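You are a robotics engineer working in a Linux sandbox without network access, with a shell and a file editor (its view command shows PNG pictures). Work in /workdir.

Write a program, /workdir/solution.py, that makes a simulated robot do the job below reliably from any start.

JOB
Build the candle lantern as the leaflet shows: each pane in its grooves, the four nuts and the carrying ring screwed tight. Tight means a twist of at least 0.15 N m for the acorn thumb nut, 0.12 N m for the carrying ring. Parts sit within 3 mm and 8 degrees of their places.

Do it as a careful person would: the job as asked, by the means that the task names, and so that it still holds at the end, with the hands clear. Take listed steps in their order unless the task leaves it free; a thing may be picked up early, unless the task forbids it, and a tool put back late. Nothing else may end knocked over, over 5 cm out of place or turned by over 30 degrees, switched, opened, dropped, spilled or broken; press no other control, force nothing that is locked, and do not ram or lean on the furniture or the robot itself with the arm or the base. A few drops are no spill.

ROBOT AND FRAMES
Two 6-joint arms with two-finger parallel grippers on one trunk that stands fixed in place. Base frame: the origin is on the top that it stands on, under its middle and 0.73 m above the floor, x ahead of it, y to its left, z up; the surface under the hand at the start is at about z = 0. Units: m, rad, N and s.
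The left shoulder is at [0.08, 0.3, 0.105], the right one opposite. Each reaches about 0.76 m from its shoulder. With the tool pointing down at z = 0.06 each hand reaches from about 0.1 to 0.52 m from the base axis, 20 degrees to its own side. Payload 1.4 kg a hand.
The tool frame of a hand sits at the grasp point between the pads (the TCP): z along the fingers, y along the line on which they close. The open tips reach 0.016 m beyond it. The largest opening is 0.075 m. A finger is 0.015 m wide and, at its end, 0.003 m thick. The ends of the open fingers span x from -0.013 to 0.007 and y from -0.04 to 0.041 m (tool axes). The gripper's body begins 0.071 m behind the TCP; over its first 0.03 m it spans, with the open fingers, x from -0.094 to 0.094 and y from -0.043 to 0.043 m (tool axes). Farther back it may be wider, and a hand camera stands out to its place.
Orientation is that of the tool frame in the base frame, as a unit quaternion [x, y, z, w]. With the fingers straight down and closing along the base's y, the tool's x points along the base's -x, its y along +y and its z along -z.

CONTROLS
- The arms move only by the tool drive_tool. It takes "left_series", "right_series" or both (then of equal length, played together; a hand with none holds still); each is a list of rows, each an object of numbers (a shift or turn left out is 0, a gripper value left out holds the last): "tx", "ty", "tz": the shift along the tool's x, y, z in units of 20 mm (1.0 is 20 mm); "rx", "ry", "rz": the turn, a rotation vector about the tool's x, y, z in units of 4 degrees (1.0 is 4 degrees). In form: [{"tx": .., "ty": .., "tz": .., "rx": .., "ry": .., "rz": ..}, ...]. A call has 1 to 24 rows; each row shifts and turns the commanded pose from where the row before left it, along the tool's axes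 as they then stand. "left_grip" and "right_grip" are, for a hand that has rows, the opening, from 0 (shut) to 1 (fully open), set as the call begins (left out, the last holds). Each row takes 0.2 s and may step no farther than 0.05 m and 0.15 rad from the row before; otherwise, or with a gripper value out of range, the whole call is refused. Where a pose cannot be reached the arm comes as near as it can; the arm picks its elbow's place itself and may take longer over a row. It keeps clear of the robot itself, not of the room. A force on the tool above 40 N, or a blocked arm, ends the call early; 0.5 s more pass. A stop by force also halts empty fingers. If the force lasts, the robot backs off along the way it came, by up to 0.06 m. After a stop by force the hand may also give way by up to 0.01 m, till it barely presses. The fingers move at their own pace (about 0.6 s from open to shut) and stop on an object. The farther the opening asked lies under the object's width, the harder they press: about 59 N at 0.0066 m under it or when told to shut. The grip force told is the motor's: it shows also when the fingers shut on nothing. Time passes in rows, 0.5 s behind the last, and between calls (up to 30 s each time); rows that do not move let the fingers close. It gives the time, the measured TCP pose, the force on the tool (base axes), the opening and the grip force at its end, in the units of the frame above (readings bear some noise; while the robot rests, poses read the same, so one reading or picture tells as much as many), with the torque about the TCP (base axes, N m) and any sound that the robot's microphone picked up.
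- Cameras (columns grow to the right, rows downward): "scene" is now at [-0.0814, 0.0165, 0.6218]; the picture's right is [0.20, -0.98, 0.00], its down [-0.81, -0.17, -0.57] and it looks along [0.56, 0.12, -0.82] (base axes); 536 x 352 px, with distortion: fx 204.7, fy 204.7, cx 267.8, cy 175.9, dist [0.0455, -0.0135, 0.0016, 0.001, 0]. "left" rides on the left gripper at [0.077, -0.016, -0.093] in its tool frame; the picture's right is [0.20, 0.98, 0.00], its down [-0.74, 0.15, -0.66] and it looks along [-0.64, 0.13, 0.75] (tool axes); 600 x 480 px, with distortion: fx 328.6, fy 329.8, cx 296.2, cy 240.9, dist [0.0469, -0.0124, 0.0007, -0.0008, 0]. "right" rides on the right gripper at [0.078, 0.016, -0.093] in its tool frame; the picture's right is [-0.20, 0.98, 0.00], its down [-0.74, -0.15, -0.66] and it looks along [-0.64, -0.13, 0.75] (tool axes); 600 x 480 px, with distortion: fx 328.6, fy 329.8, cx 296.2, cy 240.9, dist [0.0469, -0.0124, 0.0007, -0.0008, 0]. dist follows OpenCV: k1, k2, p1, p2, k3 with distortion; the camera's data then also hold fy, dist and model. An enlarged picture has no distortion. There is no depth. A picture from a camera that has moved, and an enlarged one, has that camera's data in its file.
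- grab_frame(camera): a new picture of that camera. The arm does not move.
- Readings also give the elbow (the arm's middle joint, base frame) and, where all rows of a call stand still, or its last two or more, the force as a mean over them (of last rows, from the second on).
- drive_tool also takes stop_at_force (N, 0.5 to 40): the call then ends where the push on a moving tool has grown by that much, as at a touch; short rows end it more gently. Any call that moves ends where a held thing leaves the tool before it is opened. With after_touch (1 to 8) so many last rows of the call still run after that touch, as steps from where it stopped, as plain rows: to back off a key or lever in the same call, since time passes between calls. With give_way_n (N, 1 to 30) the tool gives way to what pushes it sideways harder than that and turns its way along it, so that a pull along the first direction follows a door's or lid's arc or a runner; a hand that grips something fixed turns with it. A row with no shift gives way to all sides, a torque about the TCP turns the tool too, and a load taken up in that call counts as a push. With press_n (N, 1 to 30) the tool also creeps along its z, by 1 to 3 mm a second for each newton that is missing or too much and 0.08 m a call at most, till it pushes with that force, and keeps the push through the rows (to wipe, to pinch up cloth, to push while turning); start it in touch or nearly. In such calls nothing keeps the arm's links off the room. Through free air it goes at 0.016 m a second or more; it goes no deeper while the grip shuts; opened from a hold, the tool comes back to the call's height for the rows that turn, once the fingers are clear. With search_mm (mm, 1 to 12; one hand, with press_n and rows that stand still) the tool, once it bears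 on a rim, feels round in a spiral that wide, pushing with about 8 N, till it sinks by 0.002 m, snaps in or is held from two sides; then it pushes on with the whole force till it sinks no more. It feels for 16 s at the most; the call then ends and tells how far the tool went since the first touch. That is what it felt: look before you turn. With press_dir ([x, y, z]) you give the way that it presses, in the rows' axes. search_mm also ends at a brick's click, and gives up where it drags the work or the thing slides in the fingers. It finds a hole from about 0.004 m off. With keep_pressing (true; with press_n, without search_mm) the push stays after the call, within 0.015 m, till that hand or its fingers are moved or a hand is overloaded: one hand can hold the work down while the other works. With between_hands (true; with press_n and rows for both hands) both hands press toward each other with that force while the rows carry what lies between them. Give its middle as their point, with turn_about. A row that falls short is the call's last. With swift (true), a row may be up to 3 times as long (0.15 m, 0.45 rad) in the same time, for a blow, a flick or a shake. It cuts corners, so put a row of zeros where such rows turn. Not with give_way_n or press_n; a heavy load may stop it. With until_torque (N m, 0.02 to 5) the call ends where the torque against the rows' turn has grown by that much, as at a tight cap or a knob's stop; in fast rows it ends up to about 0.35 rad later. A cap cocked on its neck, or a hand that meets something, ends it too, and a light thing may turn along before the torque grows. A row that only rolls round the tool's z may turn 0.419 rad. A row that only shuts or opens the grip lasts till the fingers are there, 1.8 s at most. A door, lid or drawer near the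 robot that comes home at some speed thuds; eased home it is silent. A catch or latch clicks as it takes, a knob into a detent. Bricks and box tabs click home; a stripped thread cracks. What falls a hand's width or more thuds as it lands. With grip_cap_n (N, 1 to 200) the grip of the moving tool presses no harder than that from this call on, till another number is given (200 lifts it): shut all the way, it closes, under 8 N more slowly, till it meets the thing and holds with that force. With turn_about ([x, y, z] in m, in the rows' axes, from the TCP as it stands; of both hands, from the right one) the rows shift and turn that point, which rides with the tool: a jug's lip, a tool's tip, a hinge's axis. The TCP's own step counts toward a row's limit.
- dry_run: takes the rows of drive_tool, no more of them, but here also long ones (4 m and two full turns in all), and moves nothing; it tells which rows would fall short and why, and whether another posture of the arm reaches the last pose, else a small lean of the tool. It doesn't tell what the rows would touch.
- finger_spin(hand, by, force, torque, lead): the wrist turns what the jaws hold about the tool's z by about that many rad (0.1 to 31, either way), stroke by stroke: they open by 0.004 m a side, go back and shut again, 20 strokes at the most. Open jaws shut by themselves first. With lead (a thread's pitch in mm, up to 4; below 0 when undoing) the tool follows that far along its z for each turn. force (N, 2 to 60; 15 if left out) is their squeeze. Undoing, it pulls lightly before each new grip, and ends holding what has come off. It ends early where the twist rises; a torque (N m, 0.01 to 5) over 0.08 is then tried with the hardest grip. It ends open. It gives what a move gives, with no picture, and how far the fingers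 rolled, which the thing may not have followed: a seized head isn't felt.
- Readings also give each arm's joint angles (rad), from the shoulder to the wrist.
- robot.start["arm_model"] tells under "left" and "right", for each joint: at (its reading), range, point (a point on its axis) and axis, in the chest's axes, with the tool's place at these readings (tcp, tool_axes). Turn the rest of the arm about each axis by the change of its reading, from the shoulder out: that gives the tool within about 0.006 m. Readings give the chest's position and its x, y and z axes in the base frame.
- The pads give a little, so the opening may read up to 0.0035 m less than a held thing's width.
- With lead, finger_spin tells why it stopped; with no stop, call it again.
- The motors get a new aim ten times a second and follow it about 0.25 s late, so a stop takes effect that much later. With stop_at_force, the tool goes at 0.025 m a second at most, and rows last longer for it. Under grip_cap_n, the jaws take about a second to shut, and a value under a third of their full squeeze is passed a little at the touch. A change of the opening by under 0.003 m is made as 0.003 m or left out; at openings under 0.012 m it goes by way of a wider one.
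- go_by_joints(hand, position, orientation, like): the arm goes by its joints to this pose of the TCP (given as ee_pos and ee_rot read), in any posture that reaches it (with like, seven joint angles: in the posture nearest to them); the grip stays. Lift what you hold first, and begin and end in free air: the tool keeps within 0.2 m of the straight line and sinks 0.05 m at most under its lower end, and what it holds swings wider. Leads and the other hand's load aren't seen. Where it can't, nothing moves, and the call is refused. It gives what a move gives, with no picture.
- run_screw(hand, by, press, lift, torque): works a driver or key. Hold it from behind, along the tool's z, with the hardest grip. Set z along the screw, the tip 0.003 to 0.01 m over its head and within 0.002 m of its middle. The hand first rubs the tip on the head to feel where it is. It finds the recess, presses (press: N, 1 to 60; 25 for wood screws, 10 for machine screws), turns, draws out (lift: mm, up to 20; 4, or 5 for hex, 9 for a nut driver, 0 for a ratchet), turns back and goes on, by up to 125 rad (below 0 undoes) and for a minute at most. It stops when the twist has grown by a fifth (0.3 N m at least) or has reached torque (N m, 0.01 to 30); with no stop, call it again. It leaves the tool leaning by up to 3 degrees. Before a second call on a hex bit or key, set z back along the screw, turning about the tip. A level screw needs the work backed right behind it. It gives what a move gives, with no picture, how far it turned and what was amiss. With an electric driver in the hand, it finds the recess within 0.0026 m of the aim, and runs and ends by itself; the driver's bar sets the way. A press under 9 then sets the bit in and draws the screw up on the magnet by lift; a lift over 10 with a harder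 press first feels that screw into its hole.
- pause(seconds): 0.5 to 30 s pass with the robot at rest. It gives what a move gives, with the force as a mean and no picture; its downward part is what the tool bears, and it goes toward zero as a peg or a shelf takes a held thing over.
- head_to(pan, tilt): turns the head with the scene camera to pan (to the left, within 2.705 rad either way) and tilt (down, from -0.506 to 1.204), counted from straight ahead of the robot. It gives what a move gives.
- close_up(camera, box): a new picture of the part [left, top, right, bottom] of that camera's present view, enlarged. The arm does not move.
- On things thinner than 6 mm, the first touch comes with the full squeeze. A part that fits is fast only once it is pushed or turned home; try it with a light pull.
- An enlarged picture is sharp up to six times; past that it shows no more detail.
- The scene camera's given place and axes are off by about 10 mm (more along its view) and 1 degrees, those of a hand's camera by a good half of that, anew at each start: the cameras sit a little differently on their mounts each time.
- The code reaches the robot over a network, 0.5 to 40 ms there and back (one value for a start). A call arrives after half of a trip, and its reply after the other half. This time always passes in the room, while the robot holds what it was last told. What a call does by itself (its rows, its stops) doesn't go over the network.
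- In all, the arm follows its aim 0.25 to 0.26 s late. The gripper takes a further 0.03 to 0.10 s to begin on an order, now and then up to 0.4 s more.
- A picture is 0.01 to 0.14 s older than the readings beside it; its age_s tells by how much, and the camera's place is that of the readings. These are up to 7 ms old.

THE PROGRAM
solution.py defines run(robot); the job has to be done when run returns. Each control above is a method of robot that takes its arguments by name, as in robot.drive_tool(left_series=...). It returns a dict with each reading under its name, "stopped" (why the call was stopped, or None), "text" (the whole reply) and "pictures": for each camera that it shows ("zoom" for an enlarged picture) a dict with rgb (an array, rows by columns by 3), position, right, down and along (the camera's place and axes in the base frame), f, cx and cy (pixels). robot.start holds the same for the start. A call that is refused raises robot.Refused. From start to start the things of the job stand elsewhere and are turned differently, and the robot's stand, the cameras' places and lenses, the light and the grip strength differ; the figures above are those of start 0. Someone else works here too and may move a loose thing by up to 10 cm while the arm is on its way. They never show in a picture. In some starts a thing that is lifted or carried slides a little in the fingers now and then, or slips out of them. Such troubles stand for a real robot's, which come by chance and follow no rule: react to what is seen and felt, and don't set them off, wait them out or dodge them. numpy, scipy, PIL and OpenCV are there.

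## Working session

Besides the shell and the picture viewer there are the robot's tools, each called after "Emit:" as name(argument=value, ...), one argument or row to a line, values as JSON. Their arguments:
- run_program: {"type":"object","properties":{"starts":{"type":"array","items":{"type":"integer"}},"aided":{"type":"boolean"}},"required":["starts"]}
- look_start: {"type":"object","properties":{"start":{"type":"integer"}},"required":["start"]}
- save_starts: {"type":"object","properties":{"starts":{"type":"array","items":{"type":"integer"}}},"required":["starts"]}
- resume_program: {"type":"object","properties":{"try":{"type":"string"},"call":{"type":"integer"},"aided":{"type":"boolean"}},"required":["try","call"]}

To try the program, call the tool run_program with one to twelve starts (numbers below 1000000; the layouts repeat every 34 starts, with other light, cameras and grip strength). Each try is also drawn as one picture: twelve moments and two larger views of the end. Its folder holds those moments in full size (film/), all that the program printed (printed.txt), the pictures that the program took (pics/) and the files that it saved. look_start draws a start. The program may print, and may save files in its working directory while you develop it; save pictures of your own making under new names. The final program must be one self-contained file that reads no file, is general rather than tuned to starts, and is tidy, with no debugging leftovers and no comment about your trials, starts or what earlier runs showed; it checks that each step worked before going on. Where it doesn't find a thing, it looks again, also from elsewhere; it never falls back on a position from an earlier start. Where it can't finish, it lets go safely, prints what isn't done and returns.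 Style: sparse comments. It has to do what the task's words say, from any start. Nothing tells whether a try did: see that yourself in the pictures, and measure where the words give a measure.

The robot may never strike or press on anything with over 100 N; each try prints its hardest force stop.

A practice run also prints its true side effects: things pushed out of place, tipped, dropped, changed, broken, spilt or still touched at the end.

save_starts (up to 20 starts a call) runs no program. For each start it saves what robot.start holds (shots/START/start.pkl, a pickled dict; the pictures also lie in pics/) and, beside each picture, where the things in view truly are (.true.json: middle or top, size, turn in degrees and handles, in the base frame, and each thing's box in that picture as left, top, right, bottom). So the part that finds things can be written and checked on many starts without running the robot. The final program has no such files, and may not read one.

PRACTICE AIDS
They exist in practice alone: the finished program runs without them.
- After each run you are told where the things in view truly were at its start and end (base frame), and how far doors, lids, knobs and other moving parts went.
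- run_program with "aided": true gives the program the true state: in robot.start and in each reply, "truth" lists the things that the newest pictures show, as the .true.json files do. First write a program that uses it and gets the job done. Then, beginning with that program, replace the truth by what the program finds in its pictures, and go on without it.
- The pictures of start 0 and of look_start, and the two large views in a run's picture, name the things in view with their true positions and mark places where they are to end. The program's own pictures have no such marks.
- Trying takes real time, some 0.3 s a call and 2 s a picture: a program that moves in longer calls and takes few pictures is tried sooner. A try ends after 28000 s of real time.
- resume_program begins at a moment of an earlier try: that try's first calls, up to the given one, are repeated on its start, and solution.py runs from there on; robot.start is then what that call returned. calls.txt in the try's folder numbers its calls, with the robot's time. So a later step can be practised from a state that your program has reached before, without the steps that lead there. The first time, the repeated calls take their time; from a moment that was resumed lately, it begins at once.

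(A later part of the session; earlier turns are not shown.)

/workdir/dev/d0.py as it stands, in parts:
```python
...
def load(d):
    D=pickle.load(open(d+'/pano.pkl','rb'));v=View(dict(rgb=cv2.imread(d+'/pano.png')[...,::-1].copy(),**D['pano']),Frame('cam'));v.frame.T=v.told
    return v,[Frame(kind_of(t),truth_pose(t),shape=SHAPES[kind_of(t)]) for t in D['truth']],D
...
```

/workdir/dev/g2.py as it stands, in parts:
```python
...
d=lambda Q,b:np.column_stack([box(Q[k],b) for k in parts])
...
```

```bash
cd /workdir; cat src/78_site.py src/80_job.py; cat dev/g1.py; cat dev/z1.py
```

```text
# ------------------------------------------------------ the lantern's place

class Step:
    """A step of the leaflet: its seats, each in all its equal turns, and how its parts get there."""

    def __init__(self, seats, height, guide_top, limit, turns=STILL):
        self.seats, self.limit, self.turns = above(seats, height), limit, turns
        self.entry, self.top = guide_top - height, max(ROD_TOP, guide_top) + 0.014 - height
        depth = min(0.013, self.entry + 0.002 if len(turns) > 1 else self.entry - 0.002)
        self.depths = np.linspace(depth, 0.004, int(depth / 0.004))[::-1]


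STEPS = {"socket": Step(ROUND[None], FLOOR, PEG_TOP, 0.0004),
         "candle": Step(ROUND[None], FLOOR + CUP_FLOOR, FLOOR + CUP_TOP, 0.0004),
         "post": Step(CORNERS[:, None], FLOOR, ROD_TOP, 0.0003),
         "pane": Step(SIDES[:, None] @ TWO_WAYS, FLOOR, EAVES, 0.0003),
         "roof": Step(FOUR_WAYS[None], EAVES, ROD_TOP, 0.0003),
         "nut": Step(CORNERS[:, None] @ ROUND, SEAT_HEIGHT["nut"] + THREADS["nut"], ROD_TOP, 0.0003, FIRST_TURN),
         "ring": Step(ROUND[None], SEAT_HEIGHT["ring"] + THREADS["ring"], EAVES + STUD_TOP, 0.0003, FIRST_TURN)}
WALLS = plain((-66, 66, -66, 66, 0, 150), (-25, 25, -25, 25, 150, 205))
ROD_GRIPS = (ROUND[:, None] @ pinch([70, 110], degrees(35, 60, 5), 5)).reshape(-1, 4, 4)
ROD_GAP = 0.028
DRAG_RADIUS = 0.074


@functools.cache
def hardest_tasks():
    """For each seat on the lantern's rim, the tool's ways to it that keep clear of the lantern, in the base's frame."""
    built, tasks = [Frame("base", shape=SHAPES["base"])], []
    for name, step in STEPS.items():
        parts = [Frame(name, T, shape=SHAPES[name]) for T in step.seats[:, 0]]
        if len(parts) == 4:
            ways, points = tool_ways(name, step.seats[0], step.top, step.turns), cloud_of(built + parts[1:])
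            ways = ways[HOLDS[name].allows(ways)]
            tools = ways.reshape(-1, 4, 4)
            room = [shape.nearest(T, points) - margin for side in (1, -1)
                    for T, shape, margin in gripper(side, tools, HOLDS[name].gap, 0.008)]
            ways = ways[np.min(room, 0).reshape(len(ways), -1).min(1) > 0.006]
            tasks += list(FOUR_WAYS[:, None, None] @ ways[::len(ways) // 100 + 1, [0, ways.shape[1] // 2, -1]])
        built += parts
    return tasks


def dragged(pose, rods, pulls, steps=10):
    """The poses that the base goes through when rods (given in its frame) are pulled straight."""
    poses = [np.tile(pose, (len(rods), 1, 1))]
    for _ in range(steps):
        lever = (poses[-1][:, :3, :3] @ rods[:, :3, 3:])[..., 0]
        spin = np.cross(lever, pulls / steps) / (DRAG_RADIUS ** 2 + 2 * ROD_AT ** 2)
        x, y, _ = (poses[-1][:, :3, 3] + pulls / steps - np.cross(spin, lever)).T
        poses.append(flat(x, y, yaw_of(poses[-1]) + spin[:, Z]))
    return np.stack(poses, 1)


class Arranger(Screwer):
    """Slides the base to where the arms reach all round it, and clears the table next to it."""

    def open_seats(self, name):
        taken = [f.T[:3, 3] for f in self.seated(name)]
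        return np.concatenate([T for T in STEPS[name].seats if all(norm(T[0, :2, 3] - p[:2]) > 0.02 for p in taken)])

    def site_rating(self, poses, least=0):
        """The ease of the hardest step with the base at any of these poses, as long as that is above the least."""
        for pose, ways in itertools.product(poses, hardest_tasks()):
            if max(comfort(side, joints_for(side, pose @ ways)).max() for side in (1, -1)) < least:
                return 0
        rating = 1
        for pose, ways in itertools.product(poses, hardest_tasks()):
            rating = min(rating, max(self.ease(arm, pose @ ways, 0.03, self.things).max() for arm in self.arms))
            if rating < least:
                return 0
        return rating

    def in_the_way(self, way):
        things = [f for f in self.things if not f.under(self.base)]
        rooms = [self.base.shape.nearest(way, cloud_of([f])) for f in things]
        return [f for f, room in zip(things, rooms) if room.min() < min(0.008, room[0] - 0.002)]

    def rod_grip(self, way, rod):
        """The ease, the arm and the grip for dragging the base along this way."""
        grips, plans = rod @ ROD_GRIPS, []
        for arm in self.arms:
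            ease = self.ease(arm, backed(way[0] @ grips[:, None], np.array([0, HOVER / 2, HOVER])), ROD_GAP, ())
            some = np.flatnonzero(ease > 0.3)
            ways = backed(way[[5, -1, -1]] @ grips[some, None], np.array([0, 0, HOVER]))
            ease[some] = np.minimum(ease[some], self.ease(arm, ways, ROD_GAP, [self.base]))
            k = np.argmax(np.minimum(ease, 0.8) - 3 * grips[:, 2, 3] + 0.05 * ease)
            plans.append((ease[k], arm, grips[k]))
        return max(plans, key=lambda plan: plan[0])

    def plan_drag(self):
        """The cheapest drag to a good place: the base's way, the things in it, the arm and its grip."""
        count = 2500
        rods = self.rng.choice(CORNERS, count)
        ways = dragged(self.base.T, rods, self.rng.normal(size=(count, 3)) * self.rng.uniform(0.01, 0.13, (count, 1)) * [1, 1, 0])
        x, y = ways[:, -1, :2, 3].T
        lengths = norm((ways[:, -1] - ways[:, 0])[:, :2, 3]) + 0.05 * abs(wrap(yaw_of(ways[:, -1]) - yaw_of(ways[:, 0])))
        best, plan = 0.5, None
        for k in np.argsort(lengths):
            if abs(x[k] - 0.265) > 0.075 or abs(y[k]) > 0.12 or lengths[k] > best:
                continue
            blockers = self.in_the_way(ways[k])
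            cost = lengths[k] + sum(0.06 if f.name in HOLDS and f.name != "pane" else 1 for f in blockers)
            least = max(0.55, 0.75 - (best - cost) / 0.4)
            rating = cost < best and self.site_rating(ways[k, -1] @ turn(Z, degrees(-5, 5, 10)), least)
            if rating:
                ease, arm, grip = self.rod_grip(ways[k], rods[k])
                if ease > 0.4:
                    best, plan = cost + 0.4 * max(0, 0.75 - rating) - 0.005, (ways[k], blockers, arm, grip)
        return plan

    def drag(self, arm, way, grip):
        base = self.base
        if self.approach(arm, base, grip, ROD_GAP, backed):
            arm.grip(0, 30)
            if 0.002 < arm.gap < 0.008:
                arm.follow(base.T @ inv(way[0]) @ way @ grip, 0.15, stop_at_force=30)
                log("dragged", arm.force, mmdeg(to_twist(inv(way[-1] @ grip) @ arm.hand.pose)))
                base.T = way[norm((way @ grip - arm.hand.pose)[:, :3, 3]).argmin()]
                arm.glide(arm.hand.pose)
            arm.grip(ROD_GAP)
        arm.glide(backed(arm.commanded, HOVER))

    def make_room(self, way, blockers=()):
        """Moves away the parts that are in the base's way or would be hard to reach once the walls are up."""
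        walls = Frame("walls", way[-1], shape=WALLS)
        for part in [f for name in ("post", "roof", "nut", "ring", "socket", "candle") for f in self.loose(name)]:
            later = 0
            if part not in blockers:
                things = self.things
                self.things = [f for f in things if f is not self.base] + [walls]
                later = best_ease(self.beginnings(part))
                self.things = things
            log("room", part.name, later)
            if later < 0.85:
                self.relocate(part, np.clip(1.3 * later, 0.2, 0.95), taken=apply(way[::5], WALLS.cloud[::3]).reshape(-1, 3))

    def place_base(self, least):
        for attempt in range(4):
            log("site", self.site_rating([self.base.T]), self.base.T[:2, 3], yaw_of(self.base.T) / DEG)
            plan = not self.site_rating([self.base.T], least * (1 - 0.16 * attempt)) and self.plan_drag()
            if not plan:
                break
            way, blockers, arm, grip = plan
            log("drag", way[-1, :2, 3], yaw_of(way[-1]) / DEG, [f.name for f in blockers], arm.name, grip[2, 3])
            self.make_room(way, blockers)
            self.drag(arm, way, grip)
            self.survey()
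# ------------------------------------------------------------------ the job

class Builder(Arranger):
    def __init__(self, robot):
        super().__init__(robot)
        self.tight = []

    @property
    def troubles(self):
        return Trouble, ValueError, self.robot.Refused

    def held(self):
        return [arm.load for arm in self.arms if arm.load]

    def find_grooves(self, post):
        """Looks at two faces of a lying post and turns its frame so that the grooves lie on +x and +y."""
        view = self.locate(self.peer(centre(post), post.pose[:3, Z]), post, 4)
        eye = unit(apply(inv(post.pose), view.frame.pose[:3, 3]) - post.shape.core)
        across, along = np.meshgrid(np.linspace(-0.008, 0.008, 33), np.linspace(0.02, 0.105, 30))
        face = np.stack([POST_HALF + 0 * across, across, along], -1)
        grooved = np.zeros(4)
        for k, T in enumerate(FOUR_WAYS):
            if T[:3, X] @ eye > 0.3:
                shade = np.log(np.median(view.sample(view.project(apply(post.pose @ T, face)))[..., 0], 0))
                steps = abs(shade[3:] - shade[:-3])
                grooved[k] = np.clip(np.log(steps[7:-7].max() / 0.25), -1, 1)
                log("groove", k, T[:3, X] @ eye, T[:3, X] @ post.pose[2, :3], steps[7:-7].max(), np.r_[steps[:5], steps[-5:]].max())
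        if np.count_nonzero(grooved) < 2:
            raise Trouble("the grooves of a post cannot be seen")
        post.T = post.T @ FOUR_WAYS[np.argmax(grooved + np.roll(grooved, -1) - np.roll(grooved, -2) - np.roll(grooved, -3))]
        post.shape = SHAPES["grooved post"]
        log("grooves", grooved)

    def next_part(self, name):
        parts = self.held() or self.loose(name) or self.search(name)
        part = max(parts, key=lambda part: best_ease(self.beginnings(part)) + (part.parent is None)
                   + 0.3 * self.rng.random() * bool(self.shunned))
        if part.shape is SHAPES["post"]:
            self.find_grooves(part)
        return part

    def build_in(self, name):
        part, step = self.next_part(name), STEPS[name]
        arm, seat = self.fetch(part, self.open_seats(name), step.top, step.turns)
        self.watching = False
        deep = step.top - step.entry > 0.05
        if name == "pane":
            seat = self.enter_grooves(arm, seat, step.entry, step.limit)
        else:
            if deep:
                self.line_up(arm, above(seat, step.top), 2, 0.001, 0.004)
            self.enter(arm, seat, step.entry, step.limit, step.depths)
        if name in TURNING:
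            self.start_thread(arm, seat)
        else:
            self.put_home(arm, seat)
        if deep:
            self.rise(arm, step.top - HOVER)

    def lift_clear(self):
        """Raises each hand that is at work on the table or in the lantern."""
        for arm in self.arms:
            if arm.squeeze > 2 and not arm.load:
                arm.grip(arm.gap + 0.01)
            points = cloud_of(arm.fingers + [arm.load] * bool(arm.load))
            lowest = points[:, Z].min()
            room = min([lowest] + [cdist(points, cloud_of([f])).min() for f in self.things if f not in self.held()])
            if room < 0.018 and lowest < ROD_TOP + 0.02:
                self.rise(arm, ROD_TOP + 0.02 - lowest, 0.25)

    def check_seat(self, part):
        """Looks whether a lost part sits in a seat, if it was in one or has dropped from over one."""
        dropped = part.parent is not self.base
        if dropped:
            part.put(above(part.pose, -cloud_of([part])[:, Z].min()))
            seats = self.open_seats(part.name)
            off = to_twist(inv(self.base.pose @ seats) @ part.pose)
            k = norm(off * (1, 1, 0, 0.02, 0.02, 0.02)).argmin()
            if norm(off[k, :2]) > 0.02:
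                return
            part.parent, part.T = self.base, seats[k]
        self.peer(apply(part.pose, part.shape.corners.max(0) * [0, 0, 1]))
        with contextlib.suppress(Lost):
            if not self.sits(part, part.T) and dropped:
                self.lost.pop(part.name).attach(None)

    def recover(self, trouble, afresh):
        """Gets the hands clear and looks at everything anew; to begin afresh, it first sets down what it holds."""
        self.lift_clear()
        if isinstance(trouble, Lost) and any(trouble.part in self.loose(name) + self.slack(name) for name in STEPS):
            self.check_seat(trouble.part)
        for arm in [arm for arm in self.arms if arm.load]:
            self.regain(arm)
        for part in self.held() * afresh:
            self.relocate(part)
            self.lost[part.name] = part
        self.survey()

    def persist(self, action, *arguments):
        """Tries an action several times, in varied ways and with a new look at everything after each trouble."""
        last, self.goal, self.shunned = None, None, []
        for attempt in range(8):
            try:
                if last:
                    self.recover(last, attempt % 3 == 0)
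                action(*arguments)
                log("done", action.__name__, done=self)
                return
            except self.troubles as trouble:
                log("TROUBLE", trouble, trouble=trouble)
                last = trouble
                self.shunned += [self.goal] * (self.goal is not None)
                if isinstance(trouble, Lost):
                    self.lost[trouble.part.name] = trouble.part
        raise last

    def slack(self, name):
        return [f for f in self.seated(name) if name in TURNING and f not in self.tight]

    def left_to_do(self, name):
        return COUNTS[name] - len(self.seated(name)) + len(self.slack(name))

    def advance(self, name):
        """Builds in one more part of this kind, or tightens one."""
        if self.slack(name):
            part = self.slack(name)[0]
            self.tighten(part)
            self.tight.append(part)
        elif self.left_to_do(name):
            self.build_in(name)

    def prepare(self):
        self.clear_the_view()
        self.persist(self.calibrate)

    def build(self):
        if not self.seated("socket"):
            self.persist(self.place_base, 0.5)
        for name in STEPS:
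            if name == "post" and not self.seated(name):
                self.persist(self.place_base, 0.3)
                self.persist(self.make_room, self.base.T[None])
            while self.left_to_do(name):
                self.persist(self.advance, name)
        for arm in self.arms:
            self.persist(self.park, arm)

    def put_away(self, arm):
        if arm.load and not self.relocate(arm.load):
            self.lay_down(arm)

    def give_up(self, trouble):
        """Sets down what the hands hold, takes them away and tells what is not done."""
        for arm, action in itertools.product(self.arms, (self.put_away, self.park)):
            with contextlib.suppress(*self.troubles):
                self.lift_clear()
                action(arm)
        left = [f"{self.left_to_do(name)} x {name}" for name in STEPS if self.left_to_do(name)]
        print(f"Stopped: {trouble}. Not done:", ", ".join(left) or "taking the hands away")


def run(robot):
    builder = Builder(robot)
    try:
        builder.prepare()
        builder.build()
    except builder.troubles as trouble:
        builder.give_up(trouble)
from util import *
import re
D=pickle.load(open('runs/035_start10/dry.pkl','rb'))
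B=[];OK=[]
for ql,path,text in D:
    path=np.array(path);T=chain(-1,path)[-1]
    m=re.search(r'\(row (\d+): ([^;]*); short by ([\d.]+) m',text)
    if not m:OK.append(T);continue
    k=int(m[1])-12
    if k<1 or 'body' not in m[2]:continue
    B.append(above(T[k],float(m[3])));OK.append(T[:k])
B=np.array(B);OK=np.concatenate(OK);pickle.dump((B,OK),open('/tmp/fence.pkl','wb'));print(len(B),len(OK))
P=inv(SHOULDER[-1])
def boxd(b,p):
    b=np.array(b).reshape(3,2)*MM;return norm(np.maximum(np.maximum(b[:,0]-p,p-b[:,1]),0))
for T in B[::2]:
    out=[]
    for (G,sh,_),n in zip(gripper(-1,P@T,.075),'hff'):
        p=apply(G,sh.cloud);out+=[boxd((-45,50,-48,48,-105,35),p).min()*1000,boxd((-38,38,-112,112,-105,-100),p).min()*1000]
    print(np.round((P@T)[:3,3]*1000).astype(int),'tilt',int(np.arccos(-T[2,2])/DEG),np.round([out[0],out[1],min(out[2],out[4]),min(out[3],out[5])]).astype(int))
def probe(b, robot):
    rng = np.random.default_rng(0); b.clear_the_view(); L, R = b.arms; data = []
    def rows(arm, qs):
        poses = np.r_[[chain(arm.side, arm.aim)[-1]], chain(arm.side, qs)[-1]]
        return [dict(zip(ROW_KEYS, (t / ROW_UNITS).tolist())) for t in to_twist(inv(poses[:-1]) @ poses[1:])]
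    b.travel(R, np.array([0.7, 0.1, 1.3, 1.4, 0, 0]))
    T0 = chain(-1, R.q)[-1]; up = [dict(tz=-0.5)] * 10
    for rs in (up, [dict(tz=0.5)] * 10):
        r = robot.drive_tool(right_series=rs); R.read(r); print(r["text"].split("\n")[0][:150], [l for l in r["text"].split("\n") if "reach" in l], r["clock"], mmdeg(to_twist(inv(T0) @ chain(-1, R.q)[-1])), R.q)
    R.aim = R.q
    for gap in (0.075, 0.03):
      b.travel(R, np.array([0.7, 0, 1.3, 1.2, 0, 0]), gap); n = len(data)
      while len(data) < n + 450:
        x, y, z, h, tilt = rng.uniform((-0.06, -0.42, 0.012, -3.14, -0.15), (0.2, -0.1, 0.07, 3.14, 1.0))
        a = rng.uniform(-1.2, 2.4); d = np.array([np.cos(a), np.sin(a), 0]) if rng.random() < 0.5 else np.array([0, 0, 1.0])
        way = shift(*np.outer(d, np.linspace(0.06, 0, 13))) @ shift(x, y, z) @ tool(h, tilt)
        qr = joints_for(-1, way)
        if slack(-1, qr).min() < 0.05 or abs(np.diff(qr, axis=0)).max() > 0.5: continue
        c = R.clearance(qr[[0, -1]], apply(b.mast.pose, MAST.cloud), gap)
        if c[0] < 0.012 or c[1] > -0.004 or R.clearance(qr[[-1]], np.zeros((0, 3)), gap)[0] > -0.004: continue
        top = joints_for(-1, above(way[0], 0.08))
        if slack(-1, top) < 0.03: top = qr[0]
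        t = np.linspace(0, 1, 11)[1:, None]
        try: r = robot.r.dry_run(right_series=rows(R, np.r_[R.aim + t * (top - R.aim), [top], qr]))
        except robot.Refused as e: say("refused", e); continue
        data.append((gap, qr, r["text"]))
    pickle.dump(data, open("dry.pkl", "wb"))

@guarded
def run(robot):
    DUMP[0] = False; BAD[0] = 99
    b = Builder(robot)
    if round(robot.start["pictures"]["scene"]["f"]) == 238: return probe(b, robot)
    b.prepare(); DUMP[0] = True; hold = HOLDS["pane"]
    panes = sorted(b.loose("pane"), key=lambda f: norm(f.pose[:2, 3] - (0.06, -0.3)))
    for part, least in zip(panes, (25, 18, 12, 6)):
        try:
            for slant in SLANTS[SLANTS > (least - 1) * DEG]:
                leans = SLANT_AT @ turn(X, np.array([slant, -slant])) @ inv(SLANT_AT)
                c = b.choices(part, (part.pose @ hold.symmetry[:, None] @ leans).reshape(-1, 4, 4), slant=slant)[1]
                if c.ease.max() > 0.3: break
            else: print("none"); continue
            arm = b.take(c, c.ease.argmax(), part); g = arm.gap
            b.regain(arm); print("slant", round(slant / DEG), round(g * 1000, 1), mmdeg(to_twist(arm.grasp.T)))
            b.lay_down(arm); b.park(arm)
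        except b.troubles as t:
            print("trouble", t); b.lift_clear()
            if b.held(): break
    b.park(b.right); b.head.take()
```

```bash
cd /workdir; cat dev/g2.py dev/g3.py; sed -n 1,60p dev/util.py; python3 - <<'E'
import pickle,collections,re
D=pickle.load(open('runs/046_start10/dry.pkl','rb'))
print(len(D))
c=collections.Counter(re.sub(r'[\d.]+','#',t)[:230] for g,q,t in D)
for k,v in c.most_common(12):print(v,k)
E
```

```text
from util import *
from scipy.optimize import differential_evolution as de
B,OK=pickle.load(open('/tmp/fence.pkl','rb'))
P=inv(SHOULDER[-1]);B=P@B;OK=P@OK
near=lambda T:norm(T[:,:2,3])<.26
mast=lambda T:np.min([sh.nearest(G,MAST.cloud) for G,sh,_ in gripper(-1,SHOULDER[-1]@T,.075)],0)
B=B[near(B)&(mast(B)>.02)];OK=OK[near(OK)];print(len(B),len(OK))
H=HANDS[-1].cloud;cam=H[:,0]>.02;motor=(H[:,2]<-.0905)&~cam
parts=dict(plate=H[~cam&~motor],motor=H[motor],cam=H[H[:,0]>.06],fing=np.r_[FINGERS[1].cloud+[0,.0375,0],FINGERS[-1].cloud-[0,.0375,0]])
def pts(T):return {k:apply(T,v[::max(1,len(v)//150)])*1000 for k,v in parts.items()}
def box(p,b):
    b=np.array(b).reshape(3,2);d=np.maximum(b[:,0]-p,p-b[:,1]);return (norm(np.maximum(d,0))+np.minimum(d.max(-1),0)).min(-1)
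PB,PO=pts(B),pts(OK)
d=lambda Q,b:np.column_stack([box(Q[k],b) for k in parts])
a,b=(-45,50,-48,48,-105,35),(-38,38,-112,112,-105,-100)
print('OK minima',list(parts));print(np.sort(d(PO,a),0)[[0,1,2,4,8,16]].round());print(np.sort(d(PO,b),0)[[0,1,2,4,8,16]].round())
for T,x,y in zip(B,d(PB,a),d(PB,b)):
    if min(x[[0,1,3]].min(),y.min())>24:print(np.round(T[:3,3]*1000).astype(int),'tilt',int(np.arccos(-T[2,2])/DEG),x.round(),y.round(),joints_for(-1,SHOULDER[-1]@T).round(1))
print(np.sort(np.minimum(d(PB,a),d(PB,b))[:,[0,1,3]].min(1)).round())
def cyl(p,r,top,cx=0):
    d=np.stack([np.hypot(p[...,0]-cx,p[...,1])-r,p[...,2]-top],-1);return (norm(np.maximum(d,0))+np.minimum(d.max(-1),0)).min(-1)
qB,qO=joints_for(-1,SHOULDER[-1]@B),joints_for(-1,SHOULDER[-1]@OK)
def own(T,q):
    F=inv(chain(-1,q)[1])@SHOULDER[-1]@T;return np.column_stack([box(apply(F,v[::max(1,len(v)//150)])*1000,(-32,32,-38,38,-32,298)) for v in parts.values()])
print('own OK',np.sort(own(OK,qO),0)[[0,1,2,4,8,16]].round())
dc=lambda Q:np.column_stack([cyl(Q[k],0,35) for k in parts])
print('cyl OK',np.sort(dc(PO),0)[[0,1,2,4,8,16]].round())
for T,x,y,z,q in zip(B,dc(PB),d(PB,b),own(B,qB),qB):print(np.round(T[:3,3]*1000).astype(int),x.round(),y.round(),z.round(),q.round(1))
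print('---')
ownB=own(B,qB)
AO=np.concatenate([PO[k] for k in parts],1);AO=AO[box(AO,(-90,90,-160,160,-110,70))<0];AB=np.concatenate([PB[k] for k in parts],1)
rest=ownB.min(1)>14
for top in(-70,-50,-35,-20,0,20,35):
  for x1 in(40,50,60,70):
    ys=[y for y in range(20,130,3) if box(AO,(-x1,x1,-y,y,-105,top)).min()>-1]
    if ys:print(top,x1,ys[-1],np.minimum(box(AB[rest],(-x1,x1,-ys[-1],ys[-1],-105,top)),99).round())
from fake import *
for d in PANOS:
    n=d.split('start')[-1];b=world(d);out=[]
    for arm in b.arms:
        s=b.tour(arm,[b.base]+b.loose('roof'),9);out+=[''.join(t.name[0] for _,t in s),np.std([q for q,_ in s],0).round(1)]
    print(n,*out)
import sys; sys.path.insert(0,'/workdir')
from lib import *
import pickle
from PIL import Image
np.set_printoptions(precision=2,suppress=True,linewidth=200)
def overlay(fit,view,sc=1,crop=False,gamma=0.7):
    im=cv2.resize((255*(view.rgb/255)**gamma).astype(np.uint8),None,fx=sc,fy=sc,interpolation=cv2.INTER_CUBIC)
    U=[]
    for t in fit.traces:
        if t.view is view:
            U.append(t.uv)
            for p,a in zip(t.uv,t.agreement()): cv2.circle(im,tuple(np.round(((p+0.5)*sc-0.5)*4).astype(int)),4,(0,255,0) if a else (255,0,0),-1,cv2.LINE_AA,2)
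    if crop and U:
        U=np.vstack(U)*sc;a=np.maximum(U.min(0)-25,0).astype(int);b=(U.max(0)+25).astype(int);im=im[a[1]:b[1],a[0]:b[0]]
    return im
def montage(ims,cols,f='/tmp/a.png'):
    w=max(i.shape[1] for i in ims);h=max(i.shape[0] for i in ims);W=np.zeros((h*((len(ims)+cols-1)//cols),w*cols,3),np.uint8)
    for k,i in enumerate(ims): W[k//cols*h:k//cols*h+i.shape[0],k%cols*w:k%cols*w+i.shape[1]]=i
    Image.fromarray(W).save(f)
def mmdeg(x): return np.r_[x[:3]*1000,x[3:]/DEG]
def readpose(r,side):
    T=shift(*r[side+'_ee_pos']);T[:3,:3]=Rotation.from_quat(r[side+'_ee_rot']).as_matrix();return T
from scipy.spatial import cKDTree
def refine(build,p0,sig,cases,its=6,width=4,names=None,prior=None):
    """cases: list of (views, bodies(to get shape), free dict, others). params in mm."""
    p=np.array(p0,float);n=len(p);sig=np.array(sig,float)
    for it in range(its):
        S=build(p);SP=[build(p+0.03*e) for e in np.eye(n)];A=np.diag(1/sig**2);b=-(p-p0)/sig**2;Q=[];fits=[]
        for views,bodies,free,others in cases:
            for o in bodies:o.shape=S
            f=Fit(views,[bodies],free,others,search=it==0);q=f.quality(*bodies);Q.append(q);fits.append(f)
            if q<0.4: f.undo();continue
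            m=len(f.x);AA=np.zeros((n+m,n+m));bb=np.zeros(n+m);AA[n:,n:]=np.eye(m)
            for t in f.traces:
                T=t.body.pose;eye=apply(inv(T),t.view.frame.pose[:3,3]);t.match(0,width if it<its/2 else 3);cols=[]
                for s in SP:
                    o=s.outline(eye);k=cKDTree(o[:,:6]*[1,1,1,.002,.002,.002]).query(t.rows[:,:6]*[1,1,1,.002,.002,.002])[1]
                    cols.append(np.sum(((o[k,:3]-t.rows[:,:3])@T[:3,:3].T)*t.slope,1)/0.03)
                C=np.column_stack(cols);ok=abs(C).max(1)<2.5*MM*norm(t.slope)
                J=np.c_[C,t.jacobian(f.frames)*f.sigmas]/t.sigma[:,None];w=t.weight(width if it<its/2 else 2)*ok
                AA+=J.T*w@J;bb+=J.T*w@t.miss()
            K=AA[:n,n:]@np.linalg.inv(AA[n:,n:]);A+=AA[:n,:n]-K@AA[n:,:n];b+=bb[:n]-K@bb[n:]
        p+=np.linalg.solve(A,b);print(it,np.round(np.median(Q),2),np.round(np.min(Q),2),p,flush=True)
    print('sd',np.sqrt(np.diag(np.linalg.inv(A))))
    return p,fits
def scatter(x,y,c=None,title='',w=260,h=150,yr=None):
    im=np.full((h,w,3),255,np.uint8);x=np.asarray(x,float);y=np.asarray(y,float)
    lo,hi=(y.min(),y.max()+1e-9) if yr is None else (np.median(y)-yr,np.median(y)+yr)
    if x.min()<0<x.max(): u=int(10-x.min()/np.ptp(x)*(w-20));cv2.line(im,(u,0),(u,h),(200,200,200))
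    for i in range(len(x)): cv2.circle(im,(int(10+(x[i]-x.min())/(np.ptp(x)+1e-9)*(w-20)),int(h-8-(y[i]-lo)/(hi-lo)*(h-28))),3,(0,0,0) if c is None else (255,0,0) if c[i]>0 else (0,0,255),-1)
    cv2.putText(im,f'{title} x{x.min():.2f}..{x.max():.2f} y{lo:.1f}..{hi:.1f}',(2,12),0,0.38,(0,90,0));cv2.rectangle(im,(0,0),(w-1,h-1),(128,128,128));return im
900
386 every row is in reach
42 right hand would fall short: row #, # (row #: the arm would meet the robot's body; short by # m and # rad; no clear posture reaches the last pose from here; it does with the tool turned by [-#, #, #] rad about the base axes)
26 right hand would fall short: row #, #, # (row #: the arm would meet the robot's body; short by # m and # rad; no clear posture reaches the last pose from here; it does with the tool turned by [-#, #, #] rad about the base axes)
24 right hand would fall short: row # (row #: the arm would meet the robot's body; short by # m and # rad; no clear posture reaches the last pose from here; it does with the tool turned by [-#, #, #] rad about the base axes)
22 right hand would fall short: row #, #, # (row #: the arm would meet the robot's body; short by # m and # rad; no clear posture reaches the last pose from here; it does with the tool turned by [-#, #, -#] rad about the base axes)
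19 right hand would fall short: row #, #, #, # (row #: the arm would meet the robot's body; short by # m and # rad; no clear posture reaches the last pose from here; it does with the tool turned by [-#, #, -#] rad about the base axes
17 right hand would fall short: row #, #, # (row #: the arm would meet the robot's body; short by # m and # rad; no clear posture reaches the last pose from here; it does with the tool turned by [-#, -#, -#] rad about the base axes)
16 right hand would fall short: row #, # (row #: the arm would meet the robot's body; short by # m and # rad; no clear posture reaches the last pose from here; it does with the tool turned by [-#, #, -#] rad about the base axes)
16 right hand would fall short: row #, #, #, #, # (row #: the arm would meet the robot's body; short by # m and # rad; no clear posture reaches the last pose from here)
15 right hand would fall short: row #, # (row #: the arm would meet the robot's body; short by # m and # rad; no clear posture reaches the last pose from here; it does with the tool turned by [-#, -#, #] rad about the base axes)
14 right hand would fall short: row #, #, #, # (row #: the arm would meet the robot's body; short by # m and # rad; no clear posture reaches the last pose from here; it does with the tool turned by [-#, #, #] rad about the base axes)
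12 right hand would fall short: row #, #, # (row #: the arm would meet the robot's body; short by # m and # rad; no clear posture reaches the last pose from here; it does with the tool turned by [#, #, -#] rad about the base axes)
```

```bash
cd /workdir; cat src/40_arm.py
```

```text
# -------------------------------------------------------------------- arms

OPEN = 0.075
ROW_KEYS, ROW_UNITS = ("tx", "ty", "tz", "rx", "ry", "rz"), spread(20, 20, 20, 4, 4, 4)
# Standard deviations of joint offsets, joint give under weight, the shoulder's place and the camera's mount.
ARM_ERRORS = np.r_[DEG * np.array([0.7, 0.7, 0.7, 2.5, 2.5, 2.5]),
                   0, 0.002, 0.003, 0.012, 0.02, 0, spread(5, 5, 3, 0.6, 0.6, 0.6), spread(3.5, 3.5, 7, 0.5, 0.5, 0.5)]
REACH = np.array([1, 1, 0.6, 0.08, 0.08, 0.04])
HEAD_ERRORS = spread(6, 6, 12, 0.8, 0.8, 0.8)
MASSES = (1, 0.9, (0, 0, 0.13)), (2, 0.9, (-0.05, 0, 0.13)), (3, 0.75, (0, 0, 0.07)), (5, 0.7, (0, 0, 0.07))


class Lost(Trouble):
    """A part is not where it was thought to be."""

    def __init__(self, part, how="is not where it was"):
        super().__init__(f"the {part.name} {how}")
        self.part = part


def gripper(side, hand, gap, headroom=0):
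    """Pose, shape and safety margin of a gripper's parts; headroom is granted under the fingers."""
    fingers = [(shift(z=headroom) @ hand @ shift(y=s * gap / 2), FINGERS[s], 0) for s in (1, -1)]
    return [(hand, HANDS[side], 0.002)] + fingers


class Camera:
    def __init__(self, robot, name, frame):
        self.robot, self.name, self.frame = robot, name, frame
        self.whole = View(robot.start["pictures"][name], frame)
        self.told = self.whole.told

    def sees(self, points, border=3):
        local = apply(inv(self.frame.pose), points)
        return (local[..., 2] > 0.03) & self.whole.inside(self.whole.pixel(local), border)

    def take(self, box=None):
        if box is None:
            picture = self.robot.grab_frame(camera=self.name)["pictures"][self.name]
        else:
            picture = self.robot.close_up(camera=self.name, box=[int(b) for b in box])["pictures"]["zoom"]
        view = View(picture, self.frame)
        self.told = view.told
        return view

    def look(self, points=None):
        """A picture, enlarged as far as these points allow."""
        seen = () if points is None else points[self.sees(points, -20)]
        if len(seen) < 2:
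            return self.take()
        uv, size = self.whole.project(seen), self.whole.size
        share = max(((np.ptp(uv, axis=0) * 1.1 + 16) / size).max(), 1 / 6)
        if share > 0.8:
            return self.take()
        corner = np.clip((uv.min(0) + uv.max(0) - share * size) / 2, 0, size * (1 - share))
        return self.take(np.r_[corner, corner + share * size])


class Arm:
    """One arm. Poses are true ones as far as known; joint angles are those of the motors."""

    def __init__(self, robot, name, side):
        self.robot, self.name, self.side = robot, name, side
        self.errors = np.zeros(len(ARM_ERRORS))
        self.hand = Frame(name + " hand", shape=HANDS[side])
        self.fingers = [Frame("finger", parent=self.hand, shape=FINGERS[s]) for s in (1, -1)]
        self.links = [Frame("link", shape=shape) for shape in ARM_LINKS.values()]
        self.pedestal = Frame("pedestal", SHOULDER[side], shape=PEDESTAL)
        self.bodies = [self.hand, *self.fingers, *self.links]
        self.grasp = Frame("grasp", parent=self.hand)
        self.camera = Camera(robot, name, Frame(name + " camera", parent=self.hand))
        self.load, self.held_gap = None, 0
        self.fix, self.wall = np.eye(4), shift(2)
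        self.read(robot.start)
        self.mount = inv(chain(side, self.q)[-1]) @ self.camera.told
        self.camera.frame.T = self.mount
        self.aim, self.lag = self.q, np.zeros(6)

    def bend(self, q, errors):
        frames, torque = chain(self.side, q), np.zeros(np.shape(q))
        for link, mass, centre in MASSES:
            point = frames[link][..., :3, :3] @ centre + frames[link][..., :3, 3]
            for k in range(1, link + 1):
                lever, axis = point - frames[k][..., :3, 3], frames[k][..., :3, JOINT_AXES[k]]
                torque[..., k] += 9.8 * mass * (lever[..., 0] * axis[..., 1] - lever[..., 1] * axis[..., 0])
        return errors[..., :6] + errors[..., 6:12] * torque

    def seat(self, errors):
        return SHOULDER[self.side] @ from_twist(errors[..., 12:18]) @ inv(SHOULDER[self.side])

    def frames(self, q, errors=None):
        errors = self.errors if errors is None else errors
        seat = self.seat(errors)
        return [seat @ T for T in chain(self.side, q + self.bend(q, errors))]

    def joints(self, poses):
        true = joints_for(self.side, inv(self.seat(self.errors)) @ poses)
        return true - self.bend(true - self.errors[:6], self.errors)

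    def update(self, q):
        self.q = q
        frames = self.frames(q)
        self.hand.T = self.fix @ frames[-1]
        for link, k in zip(self.links, ARM_LINKS):
            link.T = frames[k]

    def correct(self, errors):
        self.errors, self.fix = errors, np.eye(4)
        self.camera.frame.T = self.mount @ from_twist(errors[18:])
        self.update(self.q)

    def read(self, reply):
        pose = shift(*reply[self.name + "_ee_pos"])
        pose[:3, :3] = Rotation.from_quat(reply[self.name + "_ee_rot"]).as_matrix()
        self.update(joints_for(self.side, pose))
        self.gap = reply[self.name + "_finger_gap"]
        self.squeeze = reply[self.name + "_finger_force"]
        self.force = np.array(reply[self.name + "_ft_force"])
        self.torque = np.array(reply[self.name + "_ft_torque"])
        for finger, side in zip(self.fingers, (1, -1)):
            finger.T = shift(y=side * self.gap / 2)

    def snapshot(self, points):
        """A view that stays where it was taken when the arm moves on."""
        view = self.camera.look(points)
        view.frame = Frame("eye", self.camera.frame.pose)
        return view

    def trust(self):
        """Keeps what a fit found for the hand's pose, until the arm travels on."""
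        self.fix = self.hand.T @ inv(self.frames(self.q)[-1])

    def unload(self):
        part, self.load = self.load, None
        if part.parent is self.grasp:
            part.attach(None)
        self.grasp.T = np.eye(4)
        return part

    def send(self, path, gap=None, **options):
        """Plays one row for each set of joint angles; tells whether the call was stopped."""
        path = np.clip(path, *LIMITS[self.side] + [[0.015], [-0.015]])
        for first in range(0, len(path), 24):
            pose, rows = chain(self.side, self.aim)[-1], []
            for goal in chain(self.side, path[first:first + 24])[-1]:
                step = to_twist(inv(pose) @ goal).round(4)  # the controller's resolution
                rows.append(dict(zip(ROW_KEYS, (step / ROW_UNITS).tolist())))
                pose = pose @ from_twist(step)
            options[self.name + "_series"] = rows
            if gap is not None:
                options[self.name + "_grip"] = float(np.clip(gap / OPEN, 0, 1))
            reply = self.robot.drive_tool(**options)
            self.read(reply)
            stopped = reply["stopped"] or ("out of reach" in reply["text"] and "out of reach")
            self.aim = self.q if stopped else joints_for(self.side, pose)
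            if self.load and (self.gap < max(self.held_gap - 0.0025, 0.0008) or self.squeeze < 0.5):
                raise Lost(self.unload(), "slipped out of the fingers")
            if reply["stopped"] and not options.keys() & {"stop_at_force", "until_torque"}:
                raise Trouble(f"the {self.name} arm was {reply['stopped']}")
            if stopped:
                return stopped
        return None

    def play(self, path, pace=1.0, **options):
        """Follows a dense joint path with a soft start and end."""
        path = np.r_[[self.aim], path]
        poses = chain(self.side, path)[-1]
        steps = to_twist(inv(poses[:-1]) @ poses[1:])
        length = np.max([norm(steps[:, :3]) / 0.045, norm(steps[:, 3:]) / 0.135, abs(np.diff(path, axis=0)).max(1) / 0.2], 0)
        length = np.r_[0, np.cumsum(length / pace + 1e-9)]
        count = int(length[-1] + min(1.5, 2 * length[-1])) + 1
        share = np.minimum(1, (np.minimum(np.arange(count), np.arange(count)[::-1]) + 1) / 2.6)
        while share.max() / share.sum() * length[-1] > 1:
            share = np.insert(share, len(share) // 2, 1)
        at = np.cumsum(share) / share.sum() * length[-1]
        return self.send(np.column_stack([np.interp(at, length, column) for column in path.T]), **options)

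    def follow(self, poses, pace=0.3, **options):
        return self.play(self.joints(inv(self.fix) @ poses) + self.lag, pace, **options)

    @property
    def commanded(self):
        return self.fix @ self.frames(self.aim - self.lag)[-1]

    def glide(self, goal, pace=0.3, **options):
        """Moves the tool straight to the goal."""
        return self.follow(between(self.commanded, goal, np.linspace(0, 1, 21)[1:]), pace, **options)

    def settle(self, goal, within=0.0008, tries=3, tips=None):
        """Goes to the goal through free air and makes up for friction and sag; tips are points in the tool's frame."""
        if norm(to_twist(inv(goal) @ self.commanded) * REACH) > within / 2:
            self.glide(goal)
        for attempt in range(tries):
            miss = norm(to_twist(inv(goal) @ self.hand.pose) * REACH)
            log("settle", self.name, mmdeg(to_twist(inv(goal) @ self.hand.pose)), self.lag * 1000)
            if tips is not None:
                miss = max(miss / 3, norm((apply(goal, tips) - apply(self.hand.pose, tips))[:, :2]).max())
            if miss < within:
                break
            self.lag += (0.9 if miss > 0.002 else 0.55) * (self.aim - self.q - self.lag)
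            self.follow(goal[None], 1.0)

    def grip(self, gap, force=200, rows=2):
        self.send(np.tile(self.aim, (rows, 1)), gap, grip_cap_n=force)

    def clearance(self, q, points, gap=None, load=None, headroom=0):
        """How far the arm keeps from the points, the table, the wall and itself; load is a shape and its pose in the hand."""
        frames = self.frames(q)
        ends = gripper(self.side, frames[-1], self.gap if gap is None else gap, headroom)
        if load is not None:
            ends.append((frames[-1] @ load[1], load[0], 0))
        with_pedestal = np.r_[points, apply(self.pedestal.pose, FENCE.cloud)]
        room = [shape.nearest(frames[k], points) - 0.008 for k, shape in ARM_LINKS.items()]
        room = [np.min(room, 0) * FAR / (FAR - 0.008)]
        for T, shape, margin in ends:
            corners = apply(T, shape.corners)
            room += [shape.nearest(T, with_pedestal) - margin, self.leeway(corners) - margin,
                     ARM_LINKS[1].distance(apply(inv(frames[1]), corners)).min(1) * 1.2 - 0.005]
        room += [self.leeway(apply(frames[k], ARM_LINKS[k].corners)) - 0.02 for k in (2, 3)]
        return np.min(room, 0)

    def leeway(self, corners):
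        return np.minimum(corners[..., Z], -apply(inv(self.wall), corners)[..., X]).min(-1)


class Calibration:
    """Finds the errors of the arms and of the scene camera from sightings of things that stand on the table."""

    def __init__(self, arms, head, targets):
        self.arms, self.head, self.targets = arms, head, targets
        self.sightings, self.mounts = [], []
        self.head_error = np.zeros(6)

    @staticmethod
    def weight(information, floor):
        return np.linalg.cholesky(np.linalg.inv(np.linalg.inv(information + np.eye(6)) + np.diag(floor ** 2))).T

    def add_mount(self, arm, information):
        self.mounts.append((arm, arm.camera.frame.T, self.weight(information, spread(0.2, 0.2, 0.5, 0.1, 0.1, 0.1))))

    def add(self, arm, target, information):
        """Notes where a camera (the scene's without an arm) was fitted to be, relative to a target."""
        camera = arm.camera if arm else self.head
        self.sightings.append((arm, arm.q if arm else None, self.targets.index(target), inv(target.pose) @ camera.frame.pose,
                               self.weight(information, spread(0.4, 0.4, 0.5, 0.08, 0.08, 0.08))))

    def split(self, x):
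        n = len(ARM_ERRORS)
        return {arm: x[..., k * n:k * n + n] for k, arm in enumerate(self.arms)}, x[..., 2 * n:2 * n + 6], x[..., 2 * n + 6:]

    def misses(self, x):
        errors, head, places = self.split(x)
        targets = flat(places[:, 0::3], places[:, 1::3], places[:, 2::3])
        out = []
        for owner in (*self.arms, None):
            some = [s for s in self.sightings if s[0] is owner]
            if not some:
                continue
            _, q, place, seen, weight = map(np.array, zip(*some))
            if owner:
                e = errors[owner]
                camera = owner.frames(q, e[:, None])[-1] @ (owner.mount @ from_twist(e[:, 18:]))[:, None]
            else:
                camera = (self.head.told @ from_twist(head))[:, None]
            out.append((weight @ to_twist(inv(targets[:, place] @ seen) @ camera)[..., None])[..., 0])
        for arm, seen, weight in self.mounts:
            out.append((to_twist(inv(seen) @ arm.mount @ from_twist(errors[arm][:, 18:])) @ weight.T)[:, None])
        return np.concatenate(out, 1)

    def solve(self):
        places = np.ravel([(*f.T[:2, 3], yaw_of(f.T)) for f in self.targets])
        sigma = np.r_[ARM_ERRORS, ARM_ERRORS, HEAD_ERRORS, np.tile([0.05, 0.05, 0.3], len(self.targets))]
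        x = np.concatenate([arm.errors for arm in self.arms] + [self.head_error, places])
        mean = np.r_[np.zeros(len(x) - len(places)), places]
        for tolerance in (100, 20, 5, 4):
            misses = self.misses(x + np.r_[np.zeros((1, len(x))), np.diag(sigma * 1e-3)])
            trust = 1 / np.sqrt(1 + np.sum(misses[0] ** 2, 1, keepdims=True) / tolerance ** 2)
            J = ((misses[1:] - misses[0]) * trust * 1e3).reshape(len(x), -1)
            gradient = J @ (misses[0] * trust).ravel() + (x - mean) / np.maximum(sigma, 1e-9)
            x = x - sigma * np.linalg.solve(J @ J.T + np.eye(len(x)), gradient)
        errors, self.head_error, places = self.split(x)
        for target, place in zip(self.targets, places.reshape(-1, 3)):
            target.T = flat(*place)
        self.head.frame.T = self.head.told @ from_twist(self.head_error)
        for arm in self.arms:
            arm.correct(errors[arm])
        return norm(misses[0])
```

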